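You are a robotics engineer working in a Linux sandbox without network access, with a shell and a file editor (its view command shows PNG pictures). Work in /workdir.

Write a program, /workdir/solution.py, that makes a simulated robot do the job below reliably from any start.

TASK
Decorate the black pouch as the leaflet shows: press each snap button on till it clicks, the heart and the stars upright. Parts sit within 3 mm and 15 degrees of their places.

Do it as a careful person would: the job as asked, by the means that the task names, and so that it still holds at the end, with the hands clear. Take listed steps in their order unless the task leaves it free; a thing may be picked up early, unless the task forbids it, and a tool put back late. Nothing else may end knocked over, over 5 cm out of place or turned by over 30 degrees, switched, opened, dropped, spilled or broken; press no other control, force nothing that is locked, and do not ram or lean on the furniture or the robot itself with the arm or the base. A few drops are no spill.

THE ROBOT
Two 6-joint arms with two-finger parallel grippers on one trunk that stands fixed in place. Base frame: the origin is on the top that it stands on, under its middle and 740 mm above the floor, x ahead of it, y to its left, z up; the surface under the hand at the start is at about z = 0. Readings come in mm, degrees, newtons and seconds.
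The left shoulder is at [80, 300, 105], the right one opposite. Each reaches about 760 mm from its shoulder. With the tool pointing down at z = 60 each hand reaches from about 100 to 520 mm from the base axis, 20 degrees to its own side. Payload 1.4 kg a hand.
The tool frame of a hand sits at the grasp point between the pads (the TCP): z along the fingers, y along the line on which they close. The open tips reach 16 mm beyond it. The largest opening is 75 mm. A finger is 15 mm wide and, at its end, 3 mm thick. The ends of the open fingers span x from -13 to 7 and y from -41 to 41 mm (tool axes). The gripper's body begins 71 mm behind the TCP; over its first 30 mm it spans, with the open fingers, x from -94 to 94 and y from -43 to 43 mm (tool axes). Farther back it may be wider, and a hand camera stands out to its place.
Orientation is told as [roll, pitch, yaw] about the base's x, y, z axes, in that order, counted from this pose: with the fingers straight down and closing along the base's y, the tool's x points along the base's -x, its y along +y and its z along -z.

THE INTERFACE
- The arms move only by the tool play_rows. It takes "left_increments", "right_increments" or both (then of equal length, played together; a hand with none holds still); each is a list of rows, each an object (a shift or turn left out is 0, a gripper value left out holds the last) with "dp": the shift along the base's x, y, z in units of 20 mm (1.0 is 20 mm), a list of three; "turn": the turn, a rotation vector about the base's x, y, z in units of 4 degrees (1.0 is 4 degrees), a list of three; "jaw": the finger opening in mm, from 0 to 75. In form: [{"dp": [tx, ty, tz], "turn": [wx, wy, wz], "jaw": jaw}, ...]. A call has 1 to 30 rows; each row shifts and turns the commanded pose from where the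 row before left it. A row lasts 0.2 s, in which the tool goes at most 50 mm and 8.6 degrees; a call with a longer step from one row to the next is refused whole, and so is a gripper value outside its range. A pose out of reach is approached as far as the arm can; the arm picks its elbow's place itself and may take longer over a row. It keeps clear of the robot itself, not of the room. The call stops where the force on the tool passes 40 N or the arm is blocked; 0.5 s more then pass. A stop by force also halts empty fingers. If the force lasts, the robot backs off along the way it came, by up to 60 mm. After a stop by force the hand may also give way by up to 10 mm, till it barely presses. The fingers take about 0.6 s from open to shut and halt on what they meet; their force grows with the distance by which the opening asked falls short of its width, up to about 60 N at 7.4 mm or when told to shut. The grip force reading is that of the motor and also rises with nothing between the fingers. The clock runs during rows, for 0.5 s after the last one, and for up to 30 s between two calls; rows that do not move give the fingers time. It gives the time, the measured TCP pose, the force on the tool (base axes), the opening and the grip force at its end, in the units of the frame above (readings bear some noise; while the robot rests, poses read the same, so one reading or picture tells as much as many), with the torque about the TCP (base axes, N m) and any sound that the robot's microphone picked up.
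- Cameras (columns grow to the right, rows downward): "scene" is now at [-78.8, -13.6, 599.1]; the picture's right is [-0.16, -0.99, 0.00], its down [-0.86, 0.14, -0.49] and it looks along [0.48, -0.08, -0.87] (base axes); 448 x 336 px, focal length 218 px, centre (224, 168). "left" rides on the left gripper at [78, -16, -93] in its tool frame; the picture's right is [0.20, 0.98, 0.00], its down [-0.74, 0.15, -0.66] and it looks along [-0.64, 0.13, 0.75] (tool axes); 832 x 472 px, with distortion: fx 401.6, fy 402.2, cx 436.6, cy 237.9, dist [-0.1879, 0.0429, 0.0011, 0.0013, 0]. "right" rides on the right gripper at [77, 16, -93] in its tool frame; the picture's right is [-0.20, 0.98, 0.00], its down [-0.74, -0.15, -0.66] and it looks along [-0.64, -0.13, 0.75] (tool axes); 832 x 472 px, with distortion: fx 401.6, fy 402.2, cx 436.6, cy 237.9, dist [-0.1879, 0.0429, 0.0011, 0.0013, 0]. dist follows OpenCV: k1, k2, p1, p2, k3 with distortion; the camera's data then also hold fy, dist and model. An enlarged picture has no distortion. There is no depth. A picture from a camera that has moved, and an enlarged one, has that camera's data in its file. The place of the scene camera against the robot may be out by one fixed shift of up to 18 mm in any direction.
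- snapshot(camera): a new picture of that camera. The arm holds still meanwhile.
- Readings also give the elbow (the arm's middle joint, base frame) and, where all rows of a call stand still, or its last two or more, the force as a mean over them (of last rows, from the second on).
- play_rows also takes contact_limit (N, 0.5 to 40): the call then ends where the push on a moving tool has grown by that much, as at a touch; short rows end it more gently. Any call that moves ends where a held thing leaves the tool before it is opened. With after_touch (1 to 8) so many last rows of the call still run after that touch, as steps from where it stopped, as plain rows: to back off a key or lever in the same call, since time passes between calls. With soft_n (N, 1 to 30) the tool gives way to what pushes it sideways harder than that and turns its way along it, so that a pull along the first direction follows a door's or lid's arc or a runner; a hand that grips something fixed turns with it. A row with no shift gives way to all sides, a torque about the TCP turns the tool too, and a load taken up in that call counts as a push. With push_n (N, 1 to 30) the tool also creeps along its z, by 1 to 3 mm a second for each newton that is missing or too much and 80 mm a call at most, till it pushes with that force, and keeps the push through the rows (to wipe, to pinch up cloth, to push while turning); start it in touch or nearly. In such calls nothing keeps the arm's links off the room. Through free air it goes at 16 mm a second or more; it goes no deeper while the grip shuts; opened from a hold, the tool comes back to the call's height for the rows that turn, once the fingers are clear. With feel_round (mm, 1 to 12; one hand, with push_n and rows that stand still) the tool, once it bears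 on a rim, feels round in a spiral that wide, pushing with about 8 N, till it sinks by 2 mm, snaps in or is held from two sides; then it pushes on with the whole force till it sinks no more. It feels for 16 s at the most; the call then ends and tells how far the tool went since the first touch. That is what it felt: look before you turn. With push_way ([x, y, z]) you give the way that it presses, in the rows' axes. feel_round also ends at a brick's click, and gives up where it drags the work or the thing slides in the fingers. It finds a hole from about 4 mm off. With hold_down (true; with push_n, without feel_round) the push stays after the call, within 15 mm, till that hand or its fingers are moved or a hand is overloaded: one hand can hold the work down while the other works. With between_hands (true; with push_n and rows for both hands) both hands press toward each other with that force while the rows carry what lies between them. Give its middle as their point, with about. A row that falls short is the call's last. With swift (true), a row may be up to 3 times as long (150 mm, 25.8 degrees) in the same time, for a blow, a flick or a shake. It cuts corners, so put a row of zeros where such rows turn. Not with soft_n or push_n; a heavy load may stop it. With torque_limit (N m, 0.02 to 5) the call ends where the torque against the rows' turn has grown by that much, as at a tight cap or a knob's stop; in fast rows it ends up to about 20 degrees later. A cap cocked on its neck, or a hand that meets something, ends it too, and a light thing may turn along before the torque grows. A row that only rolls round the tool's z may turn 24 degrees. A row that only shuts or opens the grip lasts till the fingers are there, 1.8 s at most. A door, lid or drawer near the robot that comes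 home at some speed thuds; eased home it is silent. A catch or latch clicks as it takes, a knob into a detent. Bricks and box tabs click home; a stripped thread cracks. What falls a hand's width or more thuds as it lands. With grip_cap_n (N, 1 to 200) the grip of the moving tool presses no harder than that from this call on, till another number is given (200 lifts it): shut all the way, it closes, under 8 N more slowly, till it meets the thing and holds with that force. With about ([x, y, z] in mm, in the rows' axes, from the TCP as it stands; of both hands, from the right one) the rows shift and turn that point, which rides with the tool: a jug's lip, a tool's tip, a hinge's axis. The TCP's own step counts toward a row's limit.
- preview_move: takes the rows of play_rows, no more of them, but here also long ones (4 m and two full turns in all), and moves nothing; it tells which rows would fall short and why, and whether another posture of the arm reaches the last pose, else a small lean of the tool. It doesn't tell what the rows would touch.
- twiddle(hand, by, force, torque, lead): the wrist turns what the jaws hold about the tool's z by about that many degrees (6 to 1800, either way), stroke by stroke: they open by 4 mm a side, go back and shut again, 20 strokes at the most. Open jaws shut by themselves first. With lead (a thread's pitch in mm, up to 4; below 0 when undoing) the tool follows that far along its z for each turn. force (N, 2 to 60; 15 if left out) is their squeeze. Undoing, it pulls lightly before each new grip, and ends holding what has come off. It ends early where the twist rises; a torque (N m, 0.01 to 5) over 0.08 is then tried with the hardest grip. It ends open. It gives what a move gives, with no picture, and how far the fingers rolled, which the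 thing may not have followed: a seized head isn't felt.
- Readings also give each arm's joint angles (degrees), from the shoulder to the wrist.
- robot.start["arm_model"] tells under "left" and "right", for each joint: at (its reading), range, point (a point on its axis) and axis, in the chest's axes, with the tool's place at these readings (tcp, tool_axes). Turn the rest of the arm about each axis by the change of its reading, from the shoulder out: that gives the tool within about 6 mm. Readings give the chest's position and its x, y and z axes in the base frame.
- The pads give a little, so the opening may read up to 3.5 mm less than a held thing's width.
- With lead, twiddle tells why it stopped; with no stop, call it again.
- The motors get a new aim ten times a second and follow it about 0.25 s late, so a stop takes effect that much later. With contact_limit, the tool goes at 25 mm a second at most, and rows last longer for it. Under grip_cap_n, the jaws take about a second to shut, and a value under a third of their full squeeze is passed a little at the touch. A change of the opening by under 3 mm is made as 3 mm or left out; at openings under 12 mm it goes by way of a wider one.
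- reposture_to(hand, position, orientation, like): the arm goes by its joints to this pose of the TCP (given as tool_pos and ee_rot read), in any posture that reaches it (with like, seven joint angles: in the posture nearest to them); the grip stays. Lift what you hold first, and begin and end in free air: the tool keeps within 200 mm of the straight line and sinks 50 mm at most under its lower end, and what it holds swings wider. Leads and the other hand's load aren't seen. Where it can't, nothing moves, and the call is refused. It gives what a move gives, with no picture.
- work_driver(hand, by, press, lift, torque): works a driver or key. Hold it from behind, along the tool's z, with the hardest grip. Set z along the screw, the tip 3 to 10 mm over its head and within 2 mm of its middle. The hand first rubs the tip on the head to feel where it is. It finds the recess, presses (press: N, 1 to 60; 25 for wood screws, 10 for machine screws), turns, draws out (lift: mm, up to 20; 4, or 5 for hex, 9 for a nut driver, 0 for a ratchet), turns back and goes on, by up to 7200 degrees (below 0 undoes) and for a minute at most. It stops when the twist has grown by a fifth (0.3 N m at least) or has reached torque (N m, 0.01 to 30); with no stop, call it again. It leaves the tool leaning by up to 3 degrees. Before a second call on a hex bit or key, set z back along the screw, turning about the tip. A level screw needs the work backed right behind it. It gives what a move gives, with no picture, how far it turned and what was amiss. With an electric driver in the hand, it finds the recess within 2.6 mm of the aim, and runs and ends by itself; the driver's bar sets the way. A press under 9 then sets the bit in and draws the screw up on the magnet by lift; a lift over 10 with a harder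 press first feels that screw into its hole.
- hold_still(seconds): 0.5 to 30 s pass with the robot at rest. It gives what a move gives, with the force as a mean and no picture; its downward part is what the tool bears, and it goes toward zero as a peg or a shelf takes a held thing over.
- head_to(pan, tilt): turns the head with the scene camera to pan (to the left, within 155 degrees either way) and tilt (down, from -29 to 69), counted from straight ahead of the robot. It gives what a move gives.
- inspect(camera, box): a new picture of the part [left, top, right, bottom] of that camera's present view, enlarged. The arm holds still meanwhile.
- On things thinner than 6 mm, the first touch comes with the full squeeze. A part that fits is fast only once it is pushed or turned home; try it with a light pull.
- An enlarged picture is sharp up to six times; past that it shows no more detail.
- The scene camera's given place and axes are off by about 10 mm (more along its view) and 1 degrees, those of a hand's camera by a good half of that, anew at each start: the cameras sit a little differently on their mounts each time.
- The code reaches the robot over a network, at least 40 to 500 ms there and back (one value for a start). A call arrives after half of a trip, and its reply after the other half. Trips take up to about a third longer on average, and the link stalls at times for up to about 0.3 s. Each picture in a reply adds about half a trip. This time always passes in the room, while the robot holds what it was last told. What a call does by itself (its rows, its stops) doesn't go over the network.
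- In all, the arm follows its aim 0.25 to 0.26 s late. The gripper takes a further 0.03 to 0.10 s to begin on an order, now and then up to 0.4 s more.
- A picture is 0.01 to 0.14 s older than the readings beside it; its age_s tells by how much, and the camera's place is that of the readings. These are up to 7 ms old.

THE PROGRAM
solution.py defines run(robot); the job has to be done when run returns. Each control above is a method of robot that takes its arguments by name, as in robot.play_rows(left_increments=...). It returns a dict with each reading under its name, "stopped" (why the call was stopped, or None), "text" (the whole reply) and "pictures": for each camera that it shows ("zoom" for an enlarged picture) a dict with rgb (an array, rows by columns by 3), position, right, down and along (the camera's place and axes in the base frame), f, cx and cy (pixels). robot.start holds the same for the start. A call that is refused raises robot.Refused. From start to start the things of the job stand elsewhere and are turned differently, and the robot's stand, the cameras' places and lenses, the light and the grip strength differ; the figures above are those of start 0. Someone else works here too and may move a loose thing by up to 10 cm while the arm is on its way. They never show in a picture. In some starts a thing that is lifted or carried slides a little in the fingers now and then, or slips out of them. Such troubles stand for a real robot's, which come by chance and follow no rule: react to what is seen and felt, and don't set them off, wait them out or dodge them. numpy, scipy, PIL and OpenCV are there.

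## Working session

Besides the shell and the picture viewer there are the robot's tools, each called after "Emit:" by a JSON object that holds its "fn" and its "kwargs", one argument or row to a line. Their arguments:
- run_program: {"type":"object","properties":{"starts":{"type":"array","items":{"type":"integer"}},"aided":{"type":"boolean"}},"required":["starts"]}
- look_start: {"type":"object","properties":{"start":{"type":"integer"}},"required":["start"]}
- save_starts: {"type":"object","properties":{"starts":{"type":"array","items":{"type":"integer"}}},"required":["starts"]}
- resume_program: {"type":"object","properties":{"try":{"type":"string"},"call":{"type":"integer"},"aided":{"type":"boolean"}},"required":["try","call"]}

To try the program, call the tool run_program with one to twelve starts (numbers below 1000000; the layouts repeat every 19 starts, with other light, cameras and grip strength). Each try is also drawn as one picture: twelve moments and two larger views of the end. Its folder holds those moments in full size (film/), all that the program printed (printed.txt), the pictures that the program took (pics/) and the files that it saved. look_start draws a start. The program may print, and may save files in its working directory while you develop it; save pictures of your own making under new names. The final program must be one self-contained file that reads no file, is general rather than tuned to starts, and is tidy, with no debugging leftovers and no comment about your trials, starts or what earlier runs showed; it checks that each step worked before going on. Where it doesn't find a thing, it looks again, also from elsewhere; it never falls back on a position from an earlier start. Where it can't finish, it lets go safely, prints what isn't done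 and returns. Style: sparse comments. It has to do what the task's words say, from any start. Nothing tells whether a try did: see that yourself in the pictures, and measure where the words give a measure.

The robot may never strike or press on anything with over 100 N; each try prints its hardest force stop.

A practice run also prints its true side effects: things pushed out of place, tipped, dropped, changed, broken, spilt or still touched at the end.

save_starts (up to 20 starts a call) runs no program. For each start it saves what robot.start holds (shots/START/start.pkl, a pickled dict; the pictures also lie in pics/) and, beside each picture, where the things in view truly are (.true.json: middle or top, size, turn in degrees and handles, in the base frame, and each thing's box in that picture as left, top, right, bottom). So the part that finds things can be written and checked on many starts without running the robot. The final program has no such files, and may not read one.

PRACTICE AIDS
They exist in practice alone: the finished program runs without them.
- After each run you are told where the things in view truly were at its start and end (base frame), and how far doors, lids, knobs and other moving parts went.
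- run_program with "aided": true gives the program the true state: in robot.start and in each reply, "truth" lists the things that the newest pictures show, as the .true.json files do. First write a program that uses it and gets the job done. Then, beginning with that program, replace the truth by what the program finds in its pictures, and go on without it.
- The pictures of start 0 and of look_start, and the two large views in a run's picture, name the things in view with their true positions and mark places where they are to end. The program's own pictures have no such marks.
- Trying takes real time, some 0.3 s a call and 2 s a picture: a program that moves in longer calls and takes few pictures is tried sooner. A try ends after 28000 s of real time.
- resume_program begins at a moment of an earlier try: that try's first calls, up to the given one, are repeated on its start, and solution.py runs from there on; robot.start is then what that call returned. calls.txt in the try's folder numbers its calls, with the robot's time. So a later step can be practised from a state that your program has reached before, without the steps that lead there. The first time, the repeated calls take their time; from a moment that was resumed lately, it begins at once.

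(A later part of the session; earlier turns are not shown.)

```bash
cd /workdir; ls; ls runs | tail -20; wc -l src/*
```

```text
dev
pics
runs
shots
solution.py
src
src_bak7
src_bak8
start0
030_start1
030_start11
030_start13
030_start2
030_start25
030_start3
030_start4
030_start7
030_start9
031_start9
032_start16
033_start9
034_start0
034_start1
034_start13
034_start16
034_start25
034_start3
034_start7
034_start9
   260 src/a_geom.py
    68 src/c_finger.py
   316 src/d_button.py
   167 src/e_pouch.py
   145 src/f_room.py
   354 src/g_arm.py
   113 src/h_plan.py
   762 src/i_job.py
  2185 total
```

```bash
cd /workdir; cp -r src src_bak9; cat src/i_job.py
```

```text
# ---------------------------------------------------------------- the job

Lead = namedtuple("Lead", "likeness kind place from_scene")
EXPECTED = 4.0
ROLLS = (0, 35, -35, 70, -70, 105, -105)
GOOD_FIT = 0.68
EDGE_LOSS = 0.006  # coloured edges show a little inside their place, so a button seems this much too far


class Job:
    def __init__(self, robot):
        self.link, self.room = Link(robot), Room()
        self.arms = [Arm(self.link, self.room, hand) for hand in SIDE]
        self.lens = View(robot.start["pictures"]["scene"])
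        self.balance = mat_balance(self.lens, self.lens.pose, grid((110, 0), (60, 200), 8, 0).reshape(-1, 3))
        self.ready = []
        self.active = None
        self.pouch, self.pouch_key = None, 0
        self.seated, self.doubts = {}, []
        self.leads = []
        self.start_step()
        self.note_arms()

    def start_step(self):
        self.relays = self.topples = self.vain_searches = 0
        self.tried, self.met, self.snaps = [], [], self.link.snaps
        for arm in self.arms:
            arm.setbacks = 0

    # ---- the two arms

    def note_arms(self):
        for arm, other in zip(self.arms, self.arms[::-1]):
            arm.neighbour = skeleton(other.hand, other.joints_now() if other.home is None else other.joints(other.standing(other.home)))

    def choose_home(self, arm, azimuths):
        """A place out of the way, as early in the list as the wall allows."""
        for azimuth in azimuths:
            stance = np.array([azimuth * SIDE[arm.hand], 230 if abs(azimuth) > 40 else 200, 125, 0, 0, 0])
            goal = arm.standing(stance)
            if arm.strain(goal) < 8 and arm.route(goal)[1] < 8:
                return stance
        return np.array([arm.joints_now()[0], 200, 130, 0, 0, 0])

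    def use(self, arm):
        """Make way for an arm, or with None for the scene camera."""
        if self.active not in (None, arm):
            self.active.travel(self.active.standing(self.active.home))
        self.active = arm
        if arm and arm not in self.ready:
            self.find_fingers(arm)
            self.ready.append(arm)
            if self.pouch is not None and self.visit_pouch(arm, [self.pouch[:3, 3]]):
                self.circle_pouch(arm)

    def find_fingers(self, arm):
        """Find where the camera truly sits on the hand, and its colour cast, over bare mat."""
        choices = []
        for azimuth in range(-75, 76, 15):
            for radius in (240, 290, 340):
                pose = arm.standing([azimuth, radius, 85, 0, 0, 0])
                bare = min(self.room.at(self.room.open, apply(pose, (-50, y, 0))) for y in (-55, 0, 55))
                choices.append((arm.strain(pose, 75) + (60 - min(bare, 60)) + abs(azimuth) / 50, pose))
        best = 0.0, None
        for _, pose in sorted(choices, key=lambda choice: choice[0])[:12:2]:
            arm.travel(pose, jaw=75)
            tool = inv(arm.eye_read)
            view = arm.zoom(apply(tool, (0, 0, 8)), 34)
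            tool, share = fit_fingers(view, tool, arm.gap())
            note('fingers', h=arm.hand, tool=tool, share=share)
            if share > best[0]:
                best = share, tool
                arm.balance = mat_balance(view, arm.camera(), apply(frame(pose[:3, :3], pose[:3, 3] * [1, 1, 0]), grid((-40, 0), (40, 40), 4, 0)).reshape(-1, 3))
            if share > 0.93:
                break
        if best[0] < 0.6:
            raise Setback(f"the {arm.hand} camera doesn't show the fingertips clearly")
        arm.eye = inv(best[1])

    # ---- looking from the head

    def scene(self, pan, tilt, zoom=1.0):
        self.link.call("head_to", pan=pan, tilt=tilt)
        middle = self.lens.size / 2
        view = self.link.picture("scene", None if zoom == 1 else np.r_[middle - middle / zoom, middle + middle / zoom])
        self.room.add(view, self.balance, robot_mask(view, {arm.hand: arm.joints_now() for arm in self.arms}))
        note('scene', J={arm.hand: arm.joints_now() for arm in self.arms}, zoom=zoom)
        return view

    def begin(self):
        """Map the table, park the arms and find the pouch."""
        for arm in self.arms:
            arm.home, self.active = None, arm
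            arm.travel(arm.standing([np.clip(arm.joints_now()[0], -20, 20), 200, 130, 0, 0, 0]))
            self.note_arms()
        for tilt, pans in ((52, (25, -25)), (52, (0, 60, -60)), (38, (0, 45, -45))):
            for pan in pans:
                self.scene(pan, tilt)
            if self.room.find_bounds():
                break
        for arm in self.arms:
            self.active = arm
            arm.home = self.choose_home(arm, (130, 110, 90, 70, 50, 20, 0, -15) if self.room.wall else ())
            arm.travel(arm.standing(arm.home))
            self.note_arms()
        self.active = None
        self.survey()
        for place in self.room.dark_places():
            arm = self.nearest_arm(place)
            self.use(arm)
            if self.visit_pouch(arm, [place]):
                return self.circle_pouch(arm)
        raise Setback("the pouch isn't to be seen")

    def survey(self):
        self.use(None)
        self.leads = [lead for lead in self.leads if not lead.from_scene]
        views = [self.scene(pan, tilt, 2.0) for pan, tilt in ((55, 46), (0, 62), (-55, 46))]
        self.room.find_bounds()
        for view in views:
            self.add_leads(view, view.pose, self.balance, True)

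    def add_leads(self, view, camera, balance, from_scene):
        for kind, place, likeness, mat in spot_buttons(view, camera, balance):
            on_pouch = self.pouch is not None and beyond_pouch(self.pouch, place) < 15
            likeness *= 0.15 + 0.85 * max(mat, 0.5 * on_pouch)
            higher = on_plane(frame(None, camera[:3, 3]), place - camera[:3, 3], SOCKET_TOP + 7)
            if likeness > 0.1 and self.room.open_table(place) and not self.is_seated(kind, higher, 16):
                self.leads.append(Lead(likeness, kind, place, from_scene))

    def is_seated(self, kind, place, radius):
        """Whether what is seen at a place may be a button that is on the pouch already."""
        return any(norm((apply(self.pouch, SOCKETS[step]) - place)[:2]) < radius * (1.5 if STEPS[step][0] == kind else 1)
                   for step in self.seated)

    # ---- the pouch

    def look_from(self, arm, place, height, rolls=ROLLS, backs=(12,)):
        """The cost and the best pose for looking at a place."""
        azimuth = heading(place - foot(arm.hand))
        best = 3 * BARRED, None
        for back in backs:
            for roll in rolls:
                for tilt in (0, -12, -24, 12, 24):
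                    rot = rz(azimuth + roll) @ ry(tilt) @ DOWN
                    pose = frame(rot, place * [1, 1, 0] + rz(azimuth + roll)[:, 0] * (back + 0.9 * height * np.tan(np.radians(tilt))) + height * UP)
                    cost = arm.strain(pose, 75) + abs(roll) / 60 + abs(tilt) / 10 + abs(back - backs[0]) / 15
                    best = min(best, (cost, pose), key=lambda choice: choice[0])
            if best[0] < 6:
                break
        return best

    def find_pouch(self, arm, view, seated, middle):
        """The camera's pose in the pouch's frame and the sockets' shares, or None."""
        camera = arm.camera()
        fits = [search_pouch(view, camera, arm.balance, middle, 210, seated)]
        if self.pouch is not None:
            fits.append(fit_pouch(view, inv(self.pouch) @ camera, seated))
        quality, pose, shares = fit_pouch(view, max(fits, key=lambda fit: fit[0])[1], seated)
        note('pouch', h=arm.hand, q=quality, pose=pose, seated=dict(seated), cam=camera, shares=shares)
        unmoved = self.pouch is not None and norm(twist(inv(self.pouch) @ camera @ inv(pose))) < 6
        return (pose, shares) if quality > (2.8 if unmoved else 3.8) else None

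    def see_pouch(self, arm, middle=None):
        """Measure the pouch from where the hand is; gives the picture, or None."""
        view = arm.look()
        middle = self.pouch[:2, 3] if middle is None else middle
        found = self.find_pouch(arm, view, self.seated, middle)
        if found is None:
            return None
        seen = arm.camera() @ inv(found[0])
        first = not any(flat for *_, flat, _ in arm.sights)
        if not first and (norm((seen - self.pouch)[:2, 3]) > 14 or abs(turn_of(seen @ inv(self.pouch))[2]) > 5):
            self.pouch_key += 1
        tie = middle if first and norm(seen[:2, 3] - middle) < 45 else None
        arm.learn(inv(found[0]), ("pouch", self.pouch_key), True, tie)
        self.pouch = arm.camera() @ inv(found[0])
        return view

    def visit_pouch(self, arm, places):
        """Go and look for the pouch at some places."""
        for place in places:
            for rolls in (ROLLS, (60, -60, 90, -90)):
                cost, pose = self.look_from(arm, place, 90, rolls, (0, -50, -100, -150, -200))
                if cost < BARRED:
                    arm.travel(pose, jaw=None if arm.width else 75)
                    if self.see_pouch(arm, place[:2]):
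                        return True
        return False

    def circle_pouch(self, arm):
        """See the pouch from both sides, which shows an arm its errors."""
        for rolls in ((45, 25, 65), (-45, -25, -65)):
            cost, pose = self.look_from(arm, self.pouch[:3, 3], 70, rolls, (0, -50, -100))
            if cost < 20:
                arm.travel(pose)
                self.see_pouch(arm)

    def regain_pouch(self, arm):
        if not self.visit_pouch(arm, [self.pouch[:3, 3]]):
            self.survey()
            self.use(arm)
            if not self.visit_pouch(arm, self.room.dark_places()):
                raise Setback("the pouch isn't to be seen")

    # ---- finding a button

    def nearest_arm(self, place):
        choices = [(self.look_from(arm, place, TRAVEL, backs=(12, -30, -80))[0] + norm((place - foot(arm.hand))[:2]) / 100
                    + 2 * (arm is not self.active) + arm.reluctance() / 4, arm) for arm in self.arms]
        return min(choices, key=lambda choice: choice[0])[1]

    def floor_at(self, place):
        return 14.0 * (beyond_pouch(self.pouch, place) < 0)

    def measure(self, arm, kind, place):
        """How well a button of that kind fits what the hand's camera shows at a place, and its pose in the camera's frame."""
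        camera = arm.camera()
        view = arm.zoom(apply(inv(camera), place), 26)
        hues = hue_map(view, arm.balance)
        scale = view.f[0] / apply(inv(camera), place)[2]

        def masks(pixels, close):
            labels, largest = patches(pixels, close * scale)
            return [labels == k for k in largest[:2] if 14 < (labels == k).sum() / scale ** 2 < 900]

        coloured = [mask for pixels in colour_maps(hues, kind) for mask in masks(pixels, 2.5)
                    if abs(np.median(wrap(hues[0][mask] - COLOURS[kind][0]))) < 0.65 * COLOURS[kind][1]]
        trials = [(0.03 * tipped, mask, SHAPES[kind], tipped) for tipped in (False, True) for mask in coloured]
        if kind == "heart":
            trials += [(0.08, mask, HEART_BACK, False) for mask in masks(metal_map(tints(view, arm.balance)), 0)]
        best = 0.0, None
        for doubt, mask, shape, tipped in trials:
            if doubt and best[0] > 0.84:
                break
            for image in contrasts(view, kind, shape):
                pose, quality = measure_button(view, image, mask, shape, camera, self.floor_at(place), tipped)
                best = max(best, (quality - doubt, pose), key=lambda fit: fit[0])
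        note('measure', h=arm.hand, kind=kind, q=best[0], pose=best[1], cam=camera, balance=arm.balance, place=place)
        return best[0], stud_side(view, best[1]) if kind == "star" and best[0] > GOOD_FIT else best[1]

    def peer(self, arm, lead, rolls):
        """Look for a lead's button from one side. Gives how well it shows and its pose."""
        likeness, kind, place, from_scene = lead
        expected = likeness == EXPECTED
        for _ in range(2):
            cost, pose = self.look_from(arm, place, TRAVEL, rolls, (12, -30, -80))
            if cost >= BARRED:
                break
            arm.travel(pose, jaw=75)
            before = len(self.leads)
            self.add_leads(arm.look(), arm.camera(), arm.balance, False)
            near = [new for new in self.leads[before:] if new.kind == kind and norm((new.place - place)[:2]) < (130 if expected else 70)]
            if not near:
                break
            sights = []
            for new in sorted(near, key=lambda new: norm((new.place - place)[:2]) / 100 - new.likeness)[:3 if expected else 1]:
                if all(quality <= GOOD_FIT and norm(new.place - spot) > 10 for quality, _, spot in sights):
                    sights.append((*self.measure(arm, kind, new.place), new.place))
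            quality, local, spot = max(sights, key=lambda sight: sight[0])
            if quality > GOOD_FIT:
                button = arm.camera() @ local
                if self.is_seated(kind, button[:3, 3], 9):
                    break
                if lean_of(button) < 25 and abs(button[2, 3]) < 7:
                    arm.learn(local, object(), False, place if from_scene and norm((spot - place)[:2]) < 40 else None)
                if plainness(kind, inv(local)[:3, 3]) < 0.3:
                    quality = GOOD_FIT + quality / 20
                return quality, arm.camera() @ local
            if norm((spot - place)[:2]) < 22:
                return quality, None
            place, from_scene = spot, False
        return 0.0, None

    def examine(self, arm, lead):
        """Go and look for a lead's button, from more sides if it ought to be there or shows ill. Gives its pose, or None."""
        self.use(arm)
        best = 0.0, None
        for rolls in (ROLLS, (70, 105, 35), (-70, -105, -35)):
            best = max(best, self.peer(arm, lead, rolls), key=lambda sight: sight[0])
            if best[0] > 0.76 or (best[0] < 0.52 and lead.likeness < EXPECTED):
                break
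        return best[1]

    def leads_for(self, kind):
        """The places where a button may be, the likeliest first."""
        taken = [max((lead for lead in self.leads if lead.kind == other), key=lambda lead: lead.likeness, default=None)
                 for other in COLOURS if other not in (kind, "star")]

        def worth(lead):
            claimed = any(other and 0.5 < other.likeness and norm(other.place - lead.place) < 14 for other in taken)
            return (lead.likeness + 0.3 * lead.from_scene) * (0.4 if claimed else 1)

        return sorted((lead for lead in self.leads if lead.kind == kind), key=worth, reverse=True)

    def expect(self, kind, place):
        self.leads.append(Lead(EXPECTED, kind, np.r_[place[:2], 10.0], False))
        return self.leads[-1]

    def forget(self, kind, place, radius):
        self.leads = [lead for lead in self.leads if kind not in (None, lead.kind) or norm((lead.place - place)[:2]) > radius]
< truncated lines 304-459 >
...         least = back + max(miss[2], 0) + 0.5
            if (np.abs(miss) < np.array([2.2, 2.5, 1.4 if free else 3.0]) * (1 + max(0, k - 1) / 5)).all():
                break
        else:
            raise Setback(f"the fingers don't get round the {kind} button")
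        arm.trim(miss[1])
        held, arm.width = inv(arm.pose()) @ button, width
        arm.jaw(0)
        note('shut', miss=miss, gap=arm.gap(), held=held)
        if not width - 4.5 < arm.gap() < width + 2.5:
            arm.let_go()
            raise Setback(f"the fingers didn't shut on the {kind} button")
        self.forget(kind, button[:3, 3], 50)
        self.forget(None, button[:3, 3], 18)
        arm.held, arm.surety = held, 0.0
        arm.climb(shifted(arm.pose(), 14 * UP))
        self.check_hold(arm, kind)

    def fetch(self, step):
        """Find a step's button and pick it up. Gives the arm that holds it."""
        kind = STEPS[step][0]
        while True:
            arm, button = self.locate(kind)
            cost, taker, grasp, width = self.choose_grasp(step, button, self.arms)
            awkward = on_edge(button) and (cost > 90 or arm.setbacks > 1)
            if not (awkward and self.topples < 2 and self.topple(arm, kind, button)):
                break
        if taker not in (None, arm):
            button = self.examine(taker, self.expect(kind, apply(button, SHAPES[kind].middle)))
            if button is None:
                raise Setback(f"the {kind} button isn't where it was")
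            _, taker, grasp, width = self.choose_grasp(step, button, [taker])
        if taker is None:
            raise Setback(f"no hand can get at the {kind} button")
        self.take(taker, kind, button, grasp, width)
        return taker

    # ---- putting it down

    def bare_spots(self, arm):
        """Places on the mat near an arm that have room round them."""
        room = self.room
        return [spot for spot in room.cells[::7, ::7].reshape(-1, 3) if room.at(room.open, spot) > 40
                and norm(spot - foot(arm.hand)) < 520 and room.at(room.outside, spot) < -70 and room.open_table(spot)
                and all(norm((lead.place - spot)[:2]) > 50 for lead in self.leads if lead.likeness > 0.5)
                and beyond_pouch(self.pouch, spot) > 40]

    def put_away(self, arm, kind):
        """Put down what the fingers hold, however it sits in them."""
        choices = []
        for spot in self.bare_spots(arm):
            pose = frame(rz(heading(spot - foot(arm.hand))) @ DOWN, spot + (TIP + 20) * UP)
            choices.append((arm.strain(pose) + norm(spot - arm.pose()[:3, 3]) / 100 - min(self.room.at(self.room.open, spot), 80) / 20, pose))
        cost, pose = min(choices, key=lambda choice: choice[0], default=(BARRED, None))
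        if cost > BARRED / 2:
            raise Setback(f"there is no room to put the {kind} button down")
        arm.travel(pose)
        arm.glide(pose)
        arm.push(2, 10)
        self.expect(kind, pose[:3, 3])
        arm.let_go()

    def set_down(self, arm, step):
        """Put the held button on the bare mat, as upright as may be, where it is handier."""
        kind, held, width = STEPS[step][0], arm.held, arm.width
        lean = angle(held[:3, 2], -UP)
        spots = self.bare_spots(arm)
        finishers = []
        for other in self.arms:
            for price, grasp, wide, name in grasps(kind, resting(kind, rx(-HEART_LEAN * (kind == "heart")), np.zeros(3))):
                if name[1] in (-18, 0, 18) and all(name != f[4] or other is not f[1] for f in finishers):
                    finishers.append((price + best_seat(other, step, inv(grasp), wide, self.pouch, self.seated)[0], other, grasp, wide, name))
        _, other, grasp, wide, _ = min(finishers, key=lambda finisher: finisher[0])
        spots.sort(key=lambda spot: max(abs(norm(spot - foot(a.hand)) - 300) for a in (arm, other)) - 0.7 * min(self.room.at(self.room.open, spot), 110))
        period = SHAPES[kind].period or 18
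        best = (3 * BARRED,)
        for spot in spots[:14]:
            after = [other.strain(tool, wide + OPENING) + abs(other.joints(tool)[5]) / 50 if other.joints(tool) is not None else BARRED
                     for tool in (resting(kind, rz(spin), spot) @ grasp for spin in SPINS)]
            for slant in {min(lean, most) for most in (25, 33, 41)}:
                for spin in SPINS:
                    rot = rz(spin) @ DOWN @ align(turn(unit(np.cross(-UP, held[:3, 2])) * slant) @ -UP, -UP)
                    button = resting(kind, rot @ held[:3, :3], spot)
                    tool = button @ inv(held)
                    cost = arm.strain(tool, width + 7) + 0.5 * (min(lean, 41) - slant)
                    if cost < min(best[0], BARRED):
                        turned = round(heading(button[:3, 0]) / 18)
                        cost += falls_back(lean - slant)
                        cost += arm.strain(arm.raised(tool), width) + abs(arm.joints(tool)[5]) / 80 - 0.05 * min(self.room.at(self.room.open, spot), 90)
                        cost += min(after[(turned + k) % len(SPINS)] for k in range(0, len(SPINS), period // 18)) / (1 if lean < 60 else 20)
                        best = min(best, (cost, button), key=lambda choice: choice[0])
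        self.relays += 1
        if best[0] >= 2 * BARRED:
            return self.put_away(arm, kind)
        tool, spot = best[1] @ inv(held), apply(best[1], SHAPES[kind].middle)
        note('relay', kind=kind, h=arm.hand, button=best[1], cost=best[0], lean=lean)
        arm.travel(tool)
        self.check_hold(arm, kind)
        tool = resting(kind, (tool @ arm.held)[:3, :3], spot) @ inv(arm.held)
        arm.glide(shifted(tool, 9 * UP))
        arm.push(2, 8)
        self.expect(kind, spot)
        arm.let_go()

    # ---- pressing it on

    def seat_for(self, arm, step):
        """The best seat for the held button, or None if it had better be taken anew."""
        if angle(arm.held[:3, 2], -UP) > 33 or lowest_tip(arm.held, arm.gap()) < -1.5:
            return None
        cost, seat = best_seat(arm, step, arm.held, arm.width, self.pouch, self.seated)
        return seat if cost < min(self.relay_price() + 5, BARRED) else None

    def hover(self, arm, step, seat):
        """Bring the held button over its socket and measure both. Gives the seat, or None as seat_for does."""
        for _ in range(5):
            if seat is None:
                seat = self.seat_for(arm, step)
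                if seat is None:
                    return None
                arm.travel(self.pouch @ seat @ inv(arm.held))
            base = self.pouch @ seat @ inv(arm.held)
            arm.creep(base, 19, 1.5, 3)
            if not self.see_pouch(arm):
                self.regain_pouch(arm)
                seat = None
                continue
            self.check_hold(arm, STEPS[step][0])
            goal = self.pouch @ seat @ inv(arm.held)
            off, turned = norm((goal - base)[:3, 3]), norm(turn_of(goal @ inv(base)))
            if off > 25 or turned > 12 or arm.strain(goal, arm.gap()) >= BARRED or self.seat_for(arm, step) is None:
                seat = None
            elif off < 8 and turned < 6:
                return seat
        raise Setback(f"the {STEPS[step][0]} button doesn't come to rest over its socket")

    def push_in(self, arm, base, forces):
        """Lower the stud on to the socket and push till it snaps, which it tells; the hand ends unloaded."""
        snaps = self.link.snaps
        arm.creep(base, 2.5, 0.4)
        arm.trim((inv(arm.pose()) @ shifted(base, 2.5 * UP))[1, 3])
        note('aimed', miss=inv(base) @ arm.pose())
        for force in forces:
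            if self.link.snaps == snaps:
                arm.push(force, 8)
                note('push', force=force, text=self.link.state['text'], z=(arm.pose() - base)[2, 3], F=arm.reading('wrist_force'))
        arm.push(1, 10)
        return self.link.snaps > snaps

    def stud_depth(self, arm, step):
        """How far the stud seems to be from the level of the socket's top along the line of sight, or None."""
        found = self.find_pouch(arm, arm.look(), self.seated, self.pouch[:2, 3])
        self.check_hold(arm, STEPS[step][0])
        if found is None:
            return None
        tool, held = found[0] @ inv(arm.eye), arm.held
        sight = unit((held - arm.eye)[:3, 3])
        note('touch', stud=inv(frame(None, SOCKETS[step])) @ tool @ held, deeper=(SOCKET_TOP - (tool @ held)[2, 3]) / (tool[:3, :3] @ sight)[2])
        return (SOCKET_TOP - (tool @ held)[2, 3]) / (tool[:3, :3] @ sight)[2]

    def lift_off(self, arm, step):
        """Lift the button after a push that didn't snap. False if the pouch comes along."""
        arm.play([{}])
        arm.ease()
        low = arm.pose()[2, 3]
        arm.climb(shifted(arm.pose(), 18 * UP))
        depth = self.stud_depth(arm, step)
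        return depth is None or depth > 2 or arm.pose()[2, 3] < low + 10

    def press(self, arm, step):
        """Press the held button on. False if it has to be taken anew."""
        seat, distance = None, None
        for attempt, aside in enumerate(((0, 0), (0, 0), (0, 0), (0, 1.5), (0, -1.5))):
            seat = self.hover(arm, step, seat)
            if seat is None:
                return False
            sight = (arm.held - arm.eye)[:3, 3]
            deeper = 0.0 if distance is None else np.clip(distance - norm(sight), -6, 4)
            stud = shifted(arm.held, deeper * unit(sight) + (*aside, 0))
            note('attempt', deeper=deeper)
            snaps, stuck = self.link.snaps, False
            try:
                if not self.push_in(arm, self.pouch @ seat @ inv(stud), (14, 24 if attempt < 2 else 30)):
                    # The stud rests on the socket's top, which tells how far from the camera it truly is.
                    depth = self.stud_depth(arm, step)
                    distance = distance if depth is None else depth + norm((arm.held - arm.eye)[:3, 3])
                    stuck = not self.lift_off(arm, step)
                if stuck:
                    arm.push(24, 10)
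                    arm.push(1, 10)
            finally:
                self.pouch_key += 1
                if stuck or self.link.snaps > snaps:
                    self.seated[step] = heading(seat[:3, 0])
            if step in self.seated:
                note('snapped', step=step, held=arm.held, eye=arm.eye, spin=self.seated[step])
                return True
            if angle(arm.held[:3, 2], -UP) > 22 or lowest_tip(arm.held, arm.gap()) < 0:
                break
        return False

    def confirm(self, arm, step):
        """See that a button has stayed on, in its place and upright."""
        kind, view = STEPS[step][0], self.see_pouch(arm)
        seat = self.pouch @ seated_pose(step, self.seated[step])
        button = self.refit(arm, kind, inv(arm.pose()) @ seat, (1.5, 1.5, 1.5, 2, 2, 8), 3)[0] if view else None
        note('confirm', step=step, kind=kind, seat=seat, button=None if button is None else arm.pose() @ button, cam=inv(self.pouch) @ arm.camera())
        others = {other: spin for other, spin in self.seated.items() if other != step}
        loose = self.link.snaps <= self.snaps
        if button is not None and not (loose and self.link.popped):
            off = inv(seat) @ arm.pose() @ button
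            self.seated[step] += heading(off[:3, 0]) * (SHAPES[kind] is not ROUND)
            if norm(off[:2, 3]) < 3 and abs(wrap(self.seated[step], SHAPES[kind].period or 1)) < 15:
                return
        elif view:
            found = self.find_pouch(arm, view, others, self.pouch[:2, 3])
            loose |= bool(found and found[1][step] > 0.75)
        if loose:
            self.seated, self.snaps, self.link.popped = others, self.link.snaps, False
            self.expect(kind, seat[:3, 3])
            raise Setback(f"the {kind} button didn't stay on")
        self.doubts.append(step)

    # ---- the whole

    def holder(self):
        return next((arm for arm in self.arms if arm.width), None)

    def do_step(self, step):
        while step not in self.seated:
            if self.vain_searches > 2:
                raise Setback(f"no loose {STEPS[step][0]} button is to be seen")
            if self.relays > 7:
                raise Setback(f"the {STEPS[step][0]} button doesn't go on")
            arm = self.holder() or self.fetch(step)
            self.use(arm)
            if arm.held is None:
                self.put_away(arm, STEPS[step][0])
            elif not self.press(arm, step):
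                self.set_down(arm, step)
        if self.holder():
            self.holder().let_go()
        self.confirm(self.active, step)

    def recover(self, step):
        """Get the working hand clear after a setback, and see whether it still holds its button."""
        arm = self.active
        if arm is None:
            return
        arm.setbacks += 1
        if arm.width and step in self.seated:
            arm.push(1, 10)
            return arm.let_go()
        if arm.width:
            arm.jaw(0)
            if arm.gap() < 5:
                self.expect(STEPS[step][0], arm.pose()[:3, 3])
                arm.held = arm.width = None
        if arm.pose()[2, 3] < 45:
            arm.back_off()
        arm.rise()

    def insist(self, action, step):
        """Do something, trying again after setbacks."""
        for _ in range(12):
            try:
                return action()
            except TROUBLES as trouble:
                reason = trouble
                note('setback', text=traceback.format_exc() if not isinstance(trouble, Setback) else str(trouble), step=step)
            with suppress(*TROUBLES):
                self.recover(step)
        raise Setback(reason)

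    def decorate(self):
        self.insist(self.begin, 0)
        for step in range(len(STEPS)):
            self.start_step()
            self.insist(lambda: self.do_step(step), step)

    def finish(self):
        """Leave nothing in the hands, park them and say what isn't done."""
        left = [step for step in range(len(STEPS)) if step not in self.seated]
        step = left[0] if left else len(STEPS) - 1
        with suppress(Setback):
            self.insist(lambda: self.holder() and self.put_away(self.holder(), STEPS[step][0]), step)
        if all(arm.home is not None for arm in self.arms):
            with suppress(Setback):
                self.insist(lambda: self.use(None), step)
        for step in left:
            print(f"Not done: the {STEPS[step][0]} button is not on.")
        for step in self.doubts:
            print(f"The {STEPS[step][0]} button snapped in, but no picture confirmed its place and turn.")
        if not left:
            print("All ten buttons snapped in.")


def run(robot):
    job = Job(robot)
    try:
        job.decorate()
    except Setback as setback:
        print(f"Stopped: {setback}.")
    job.finish()
```

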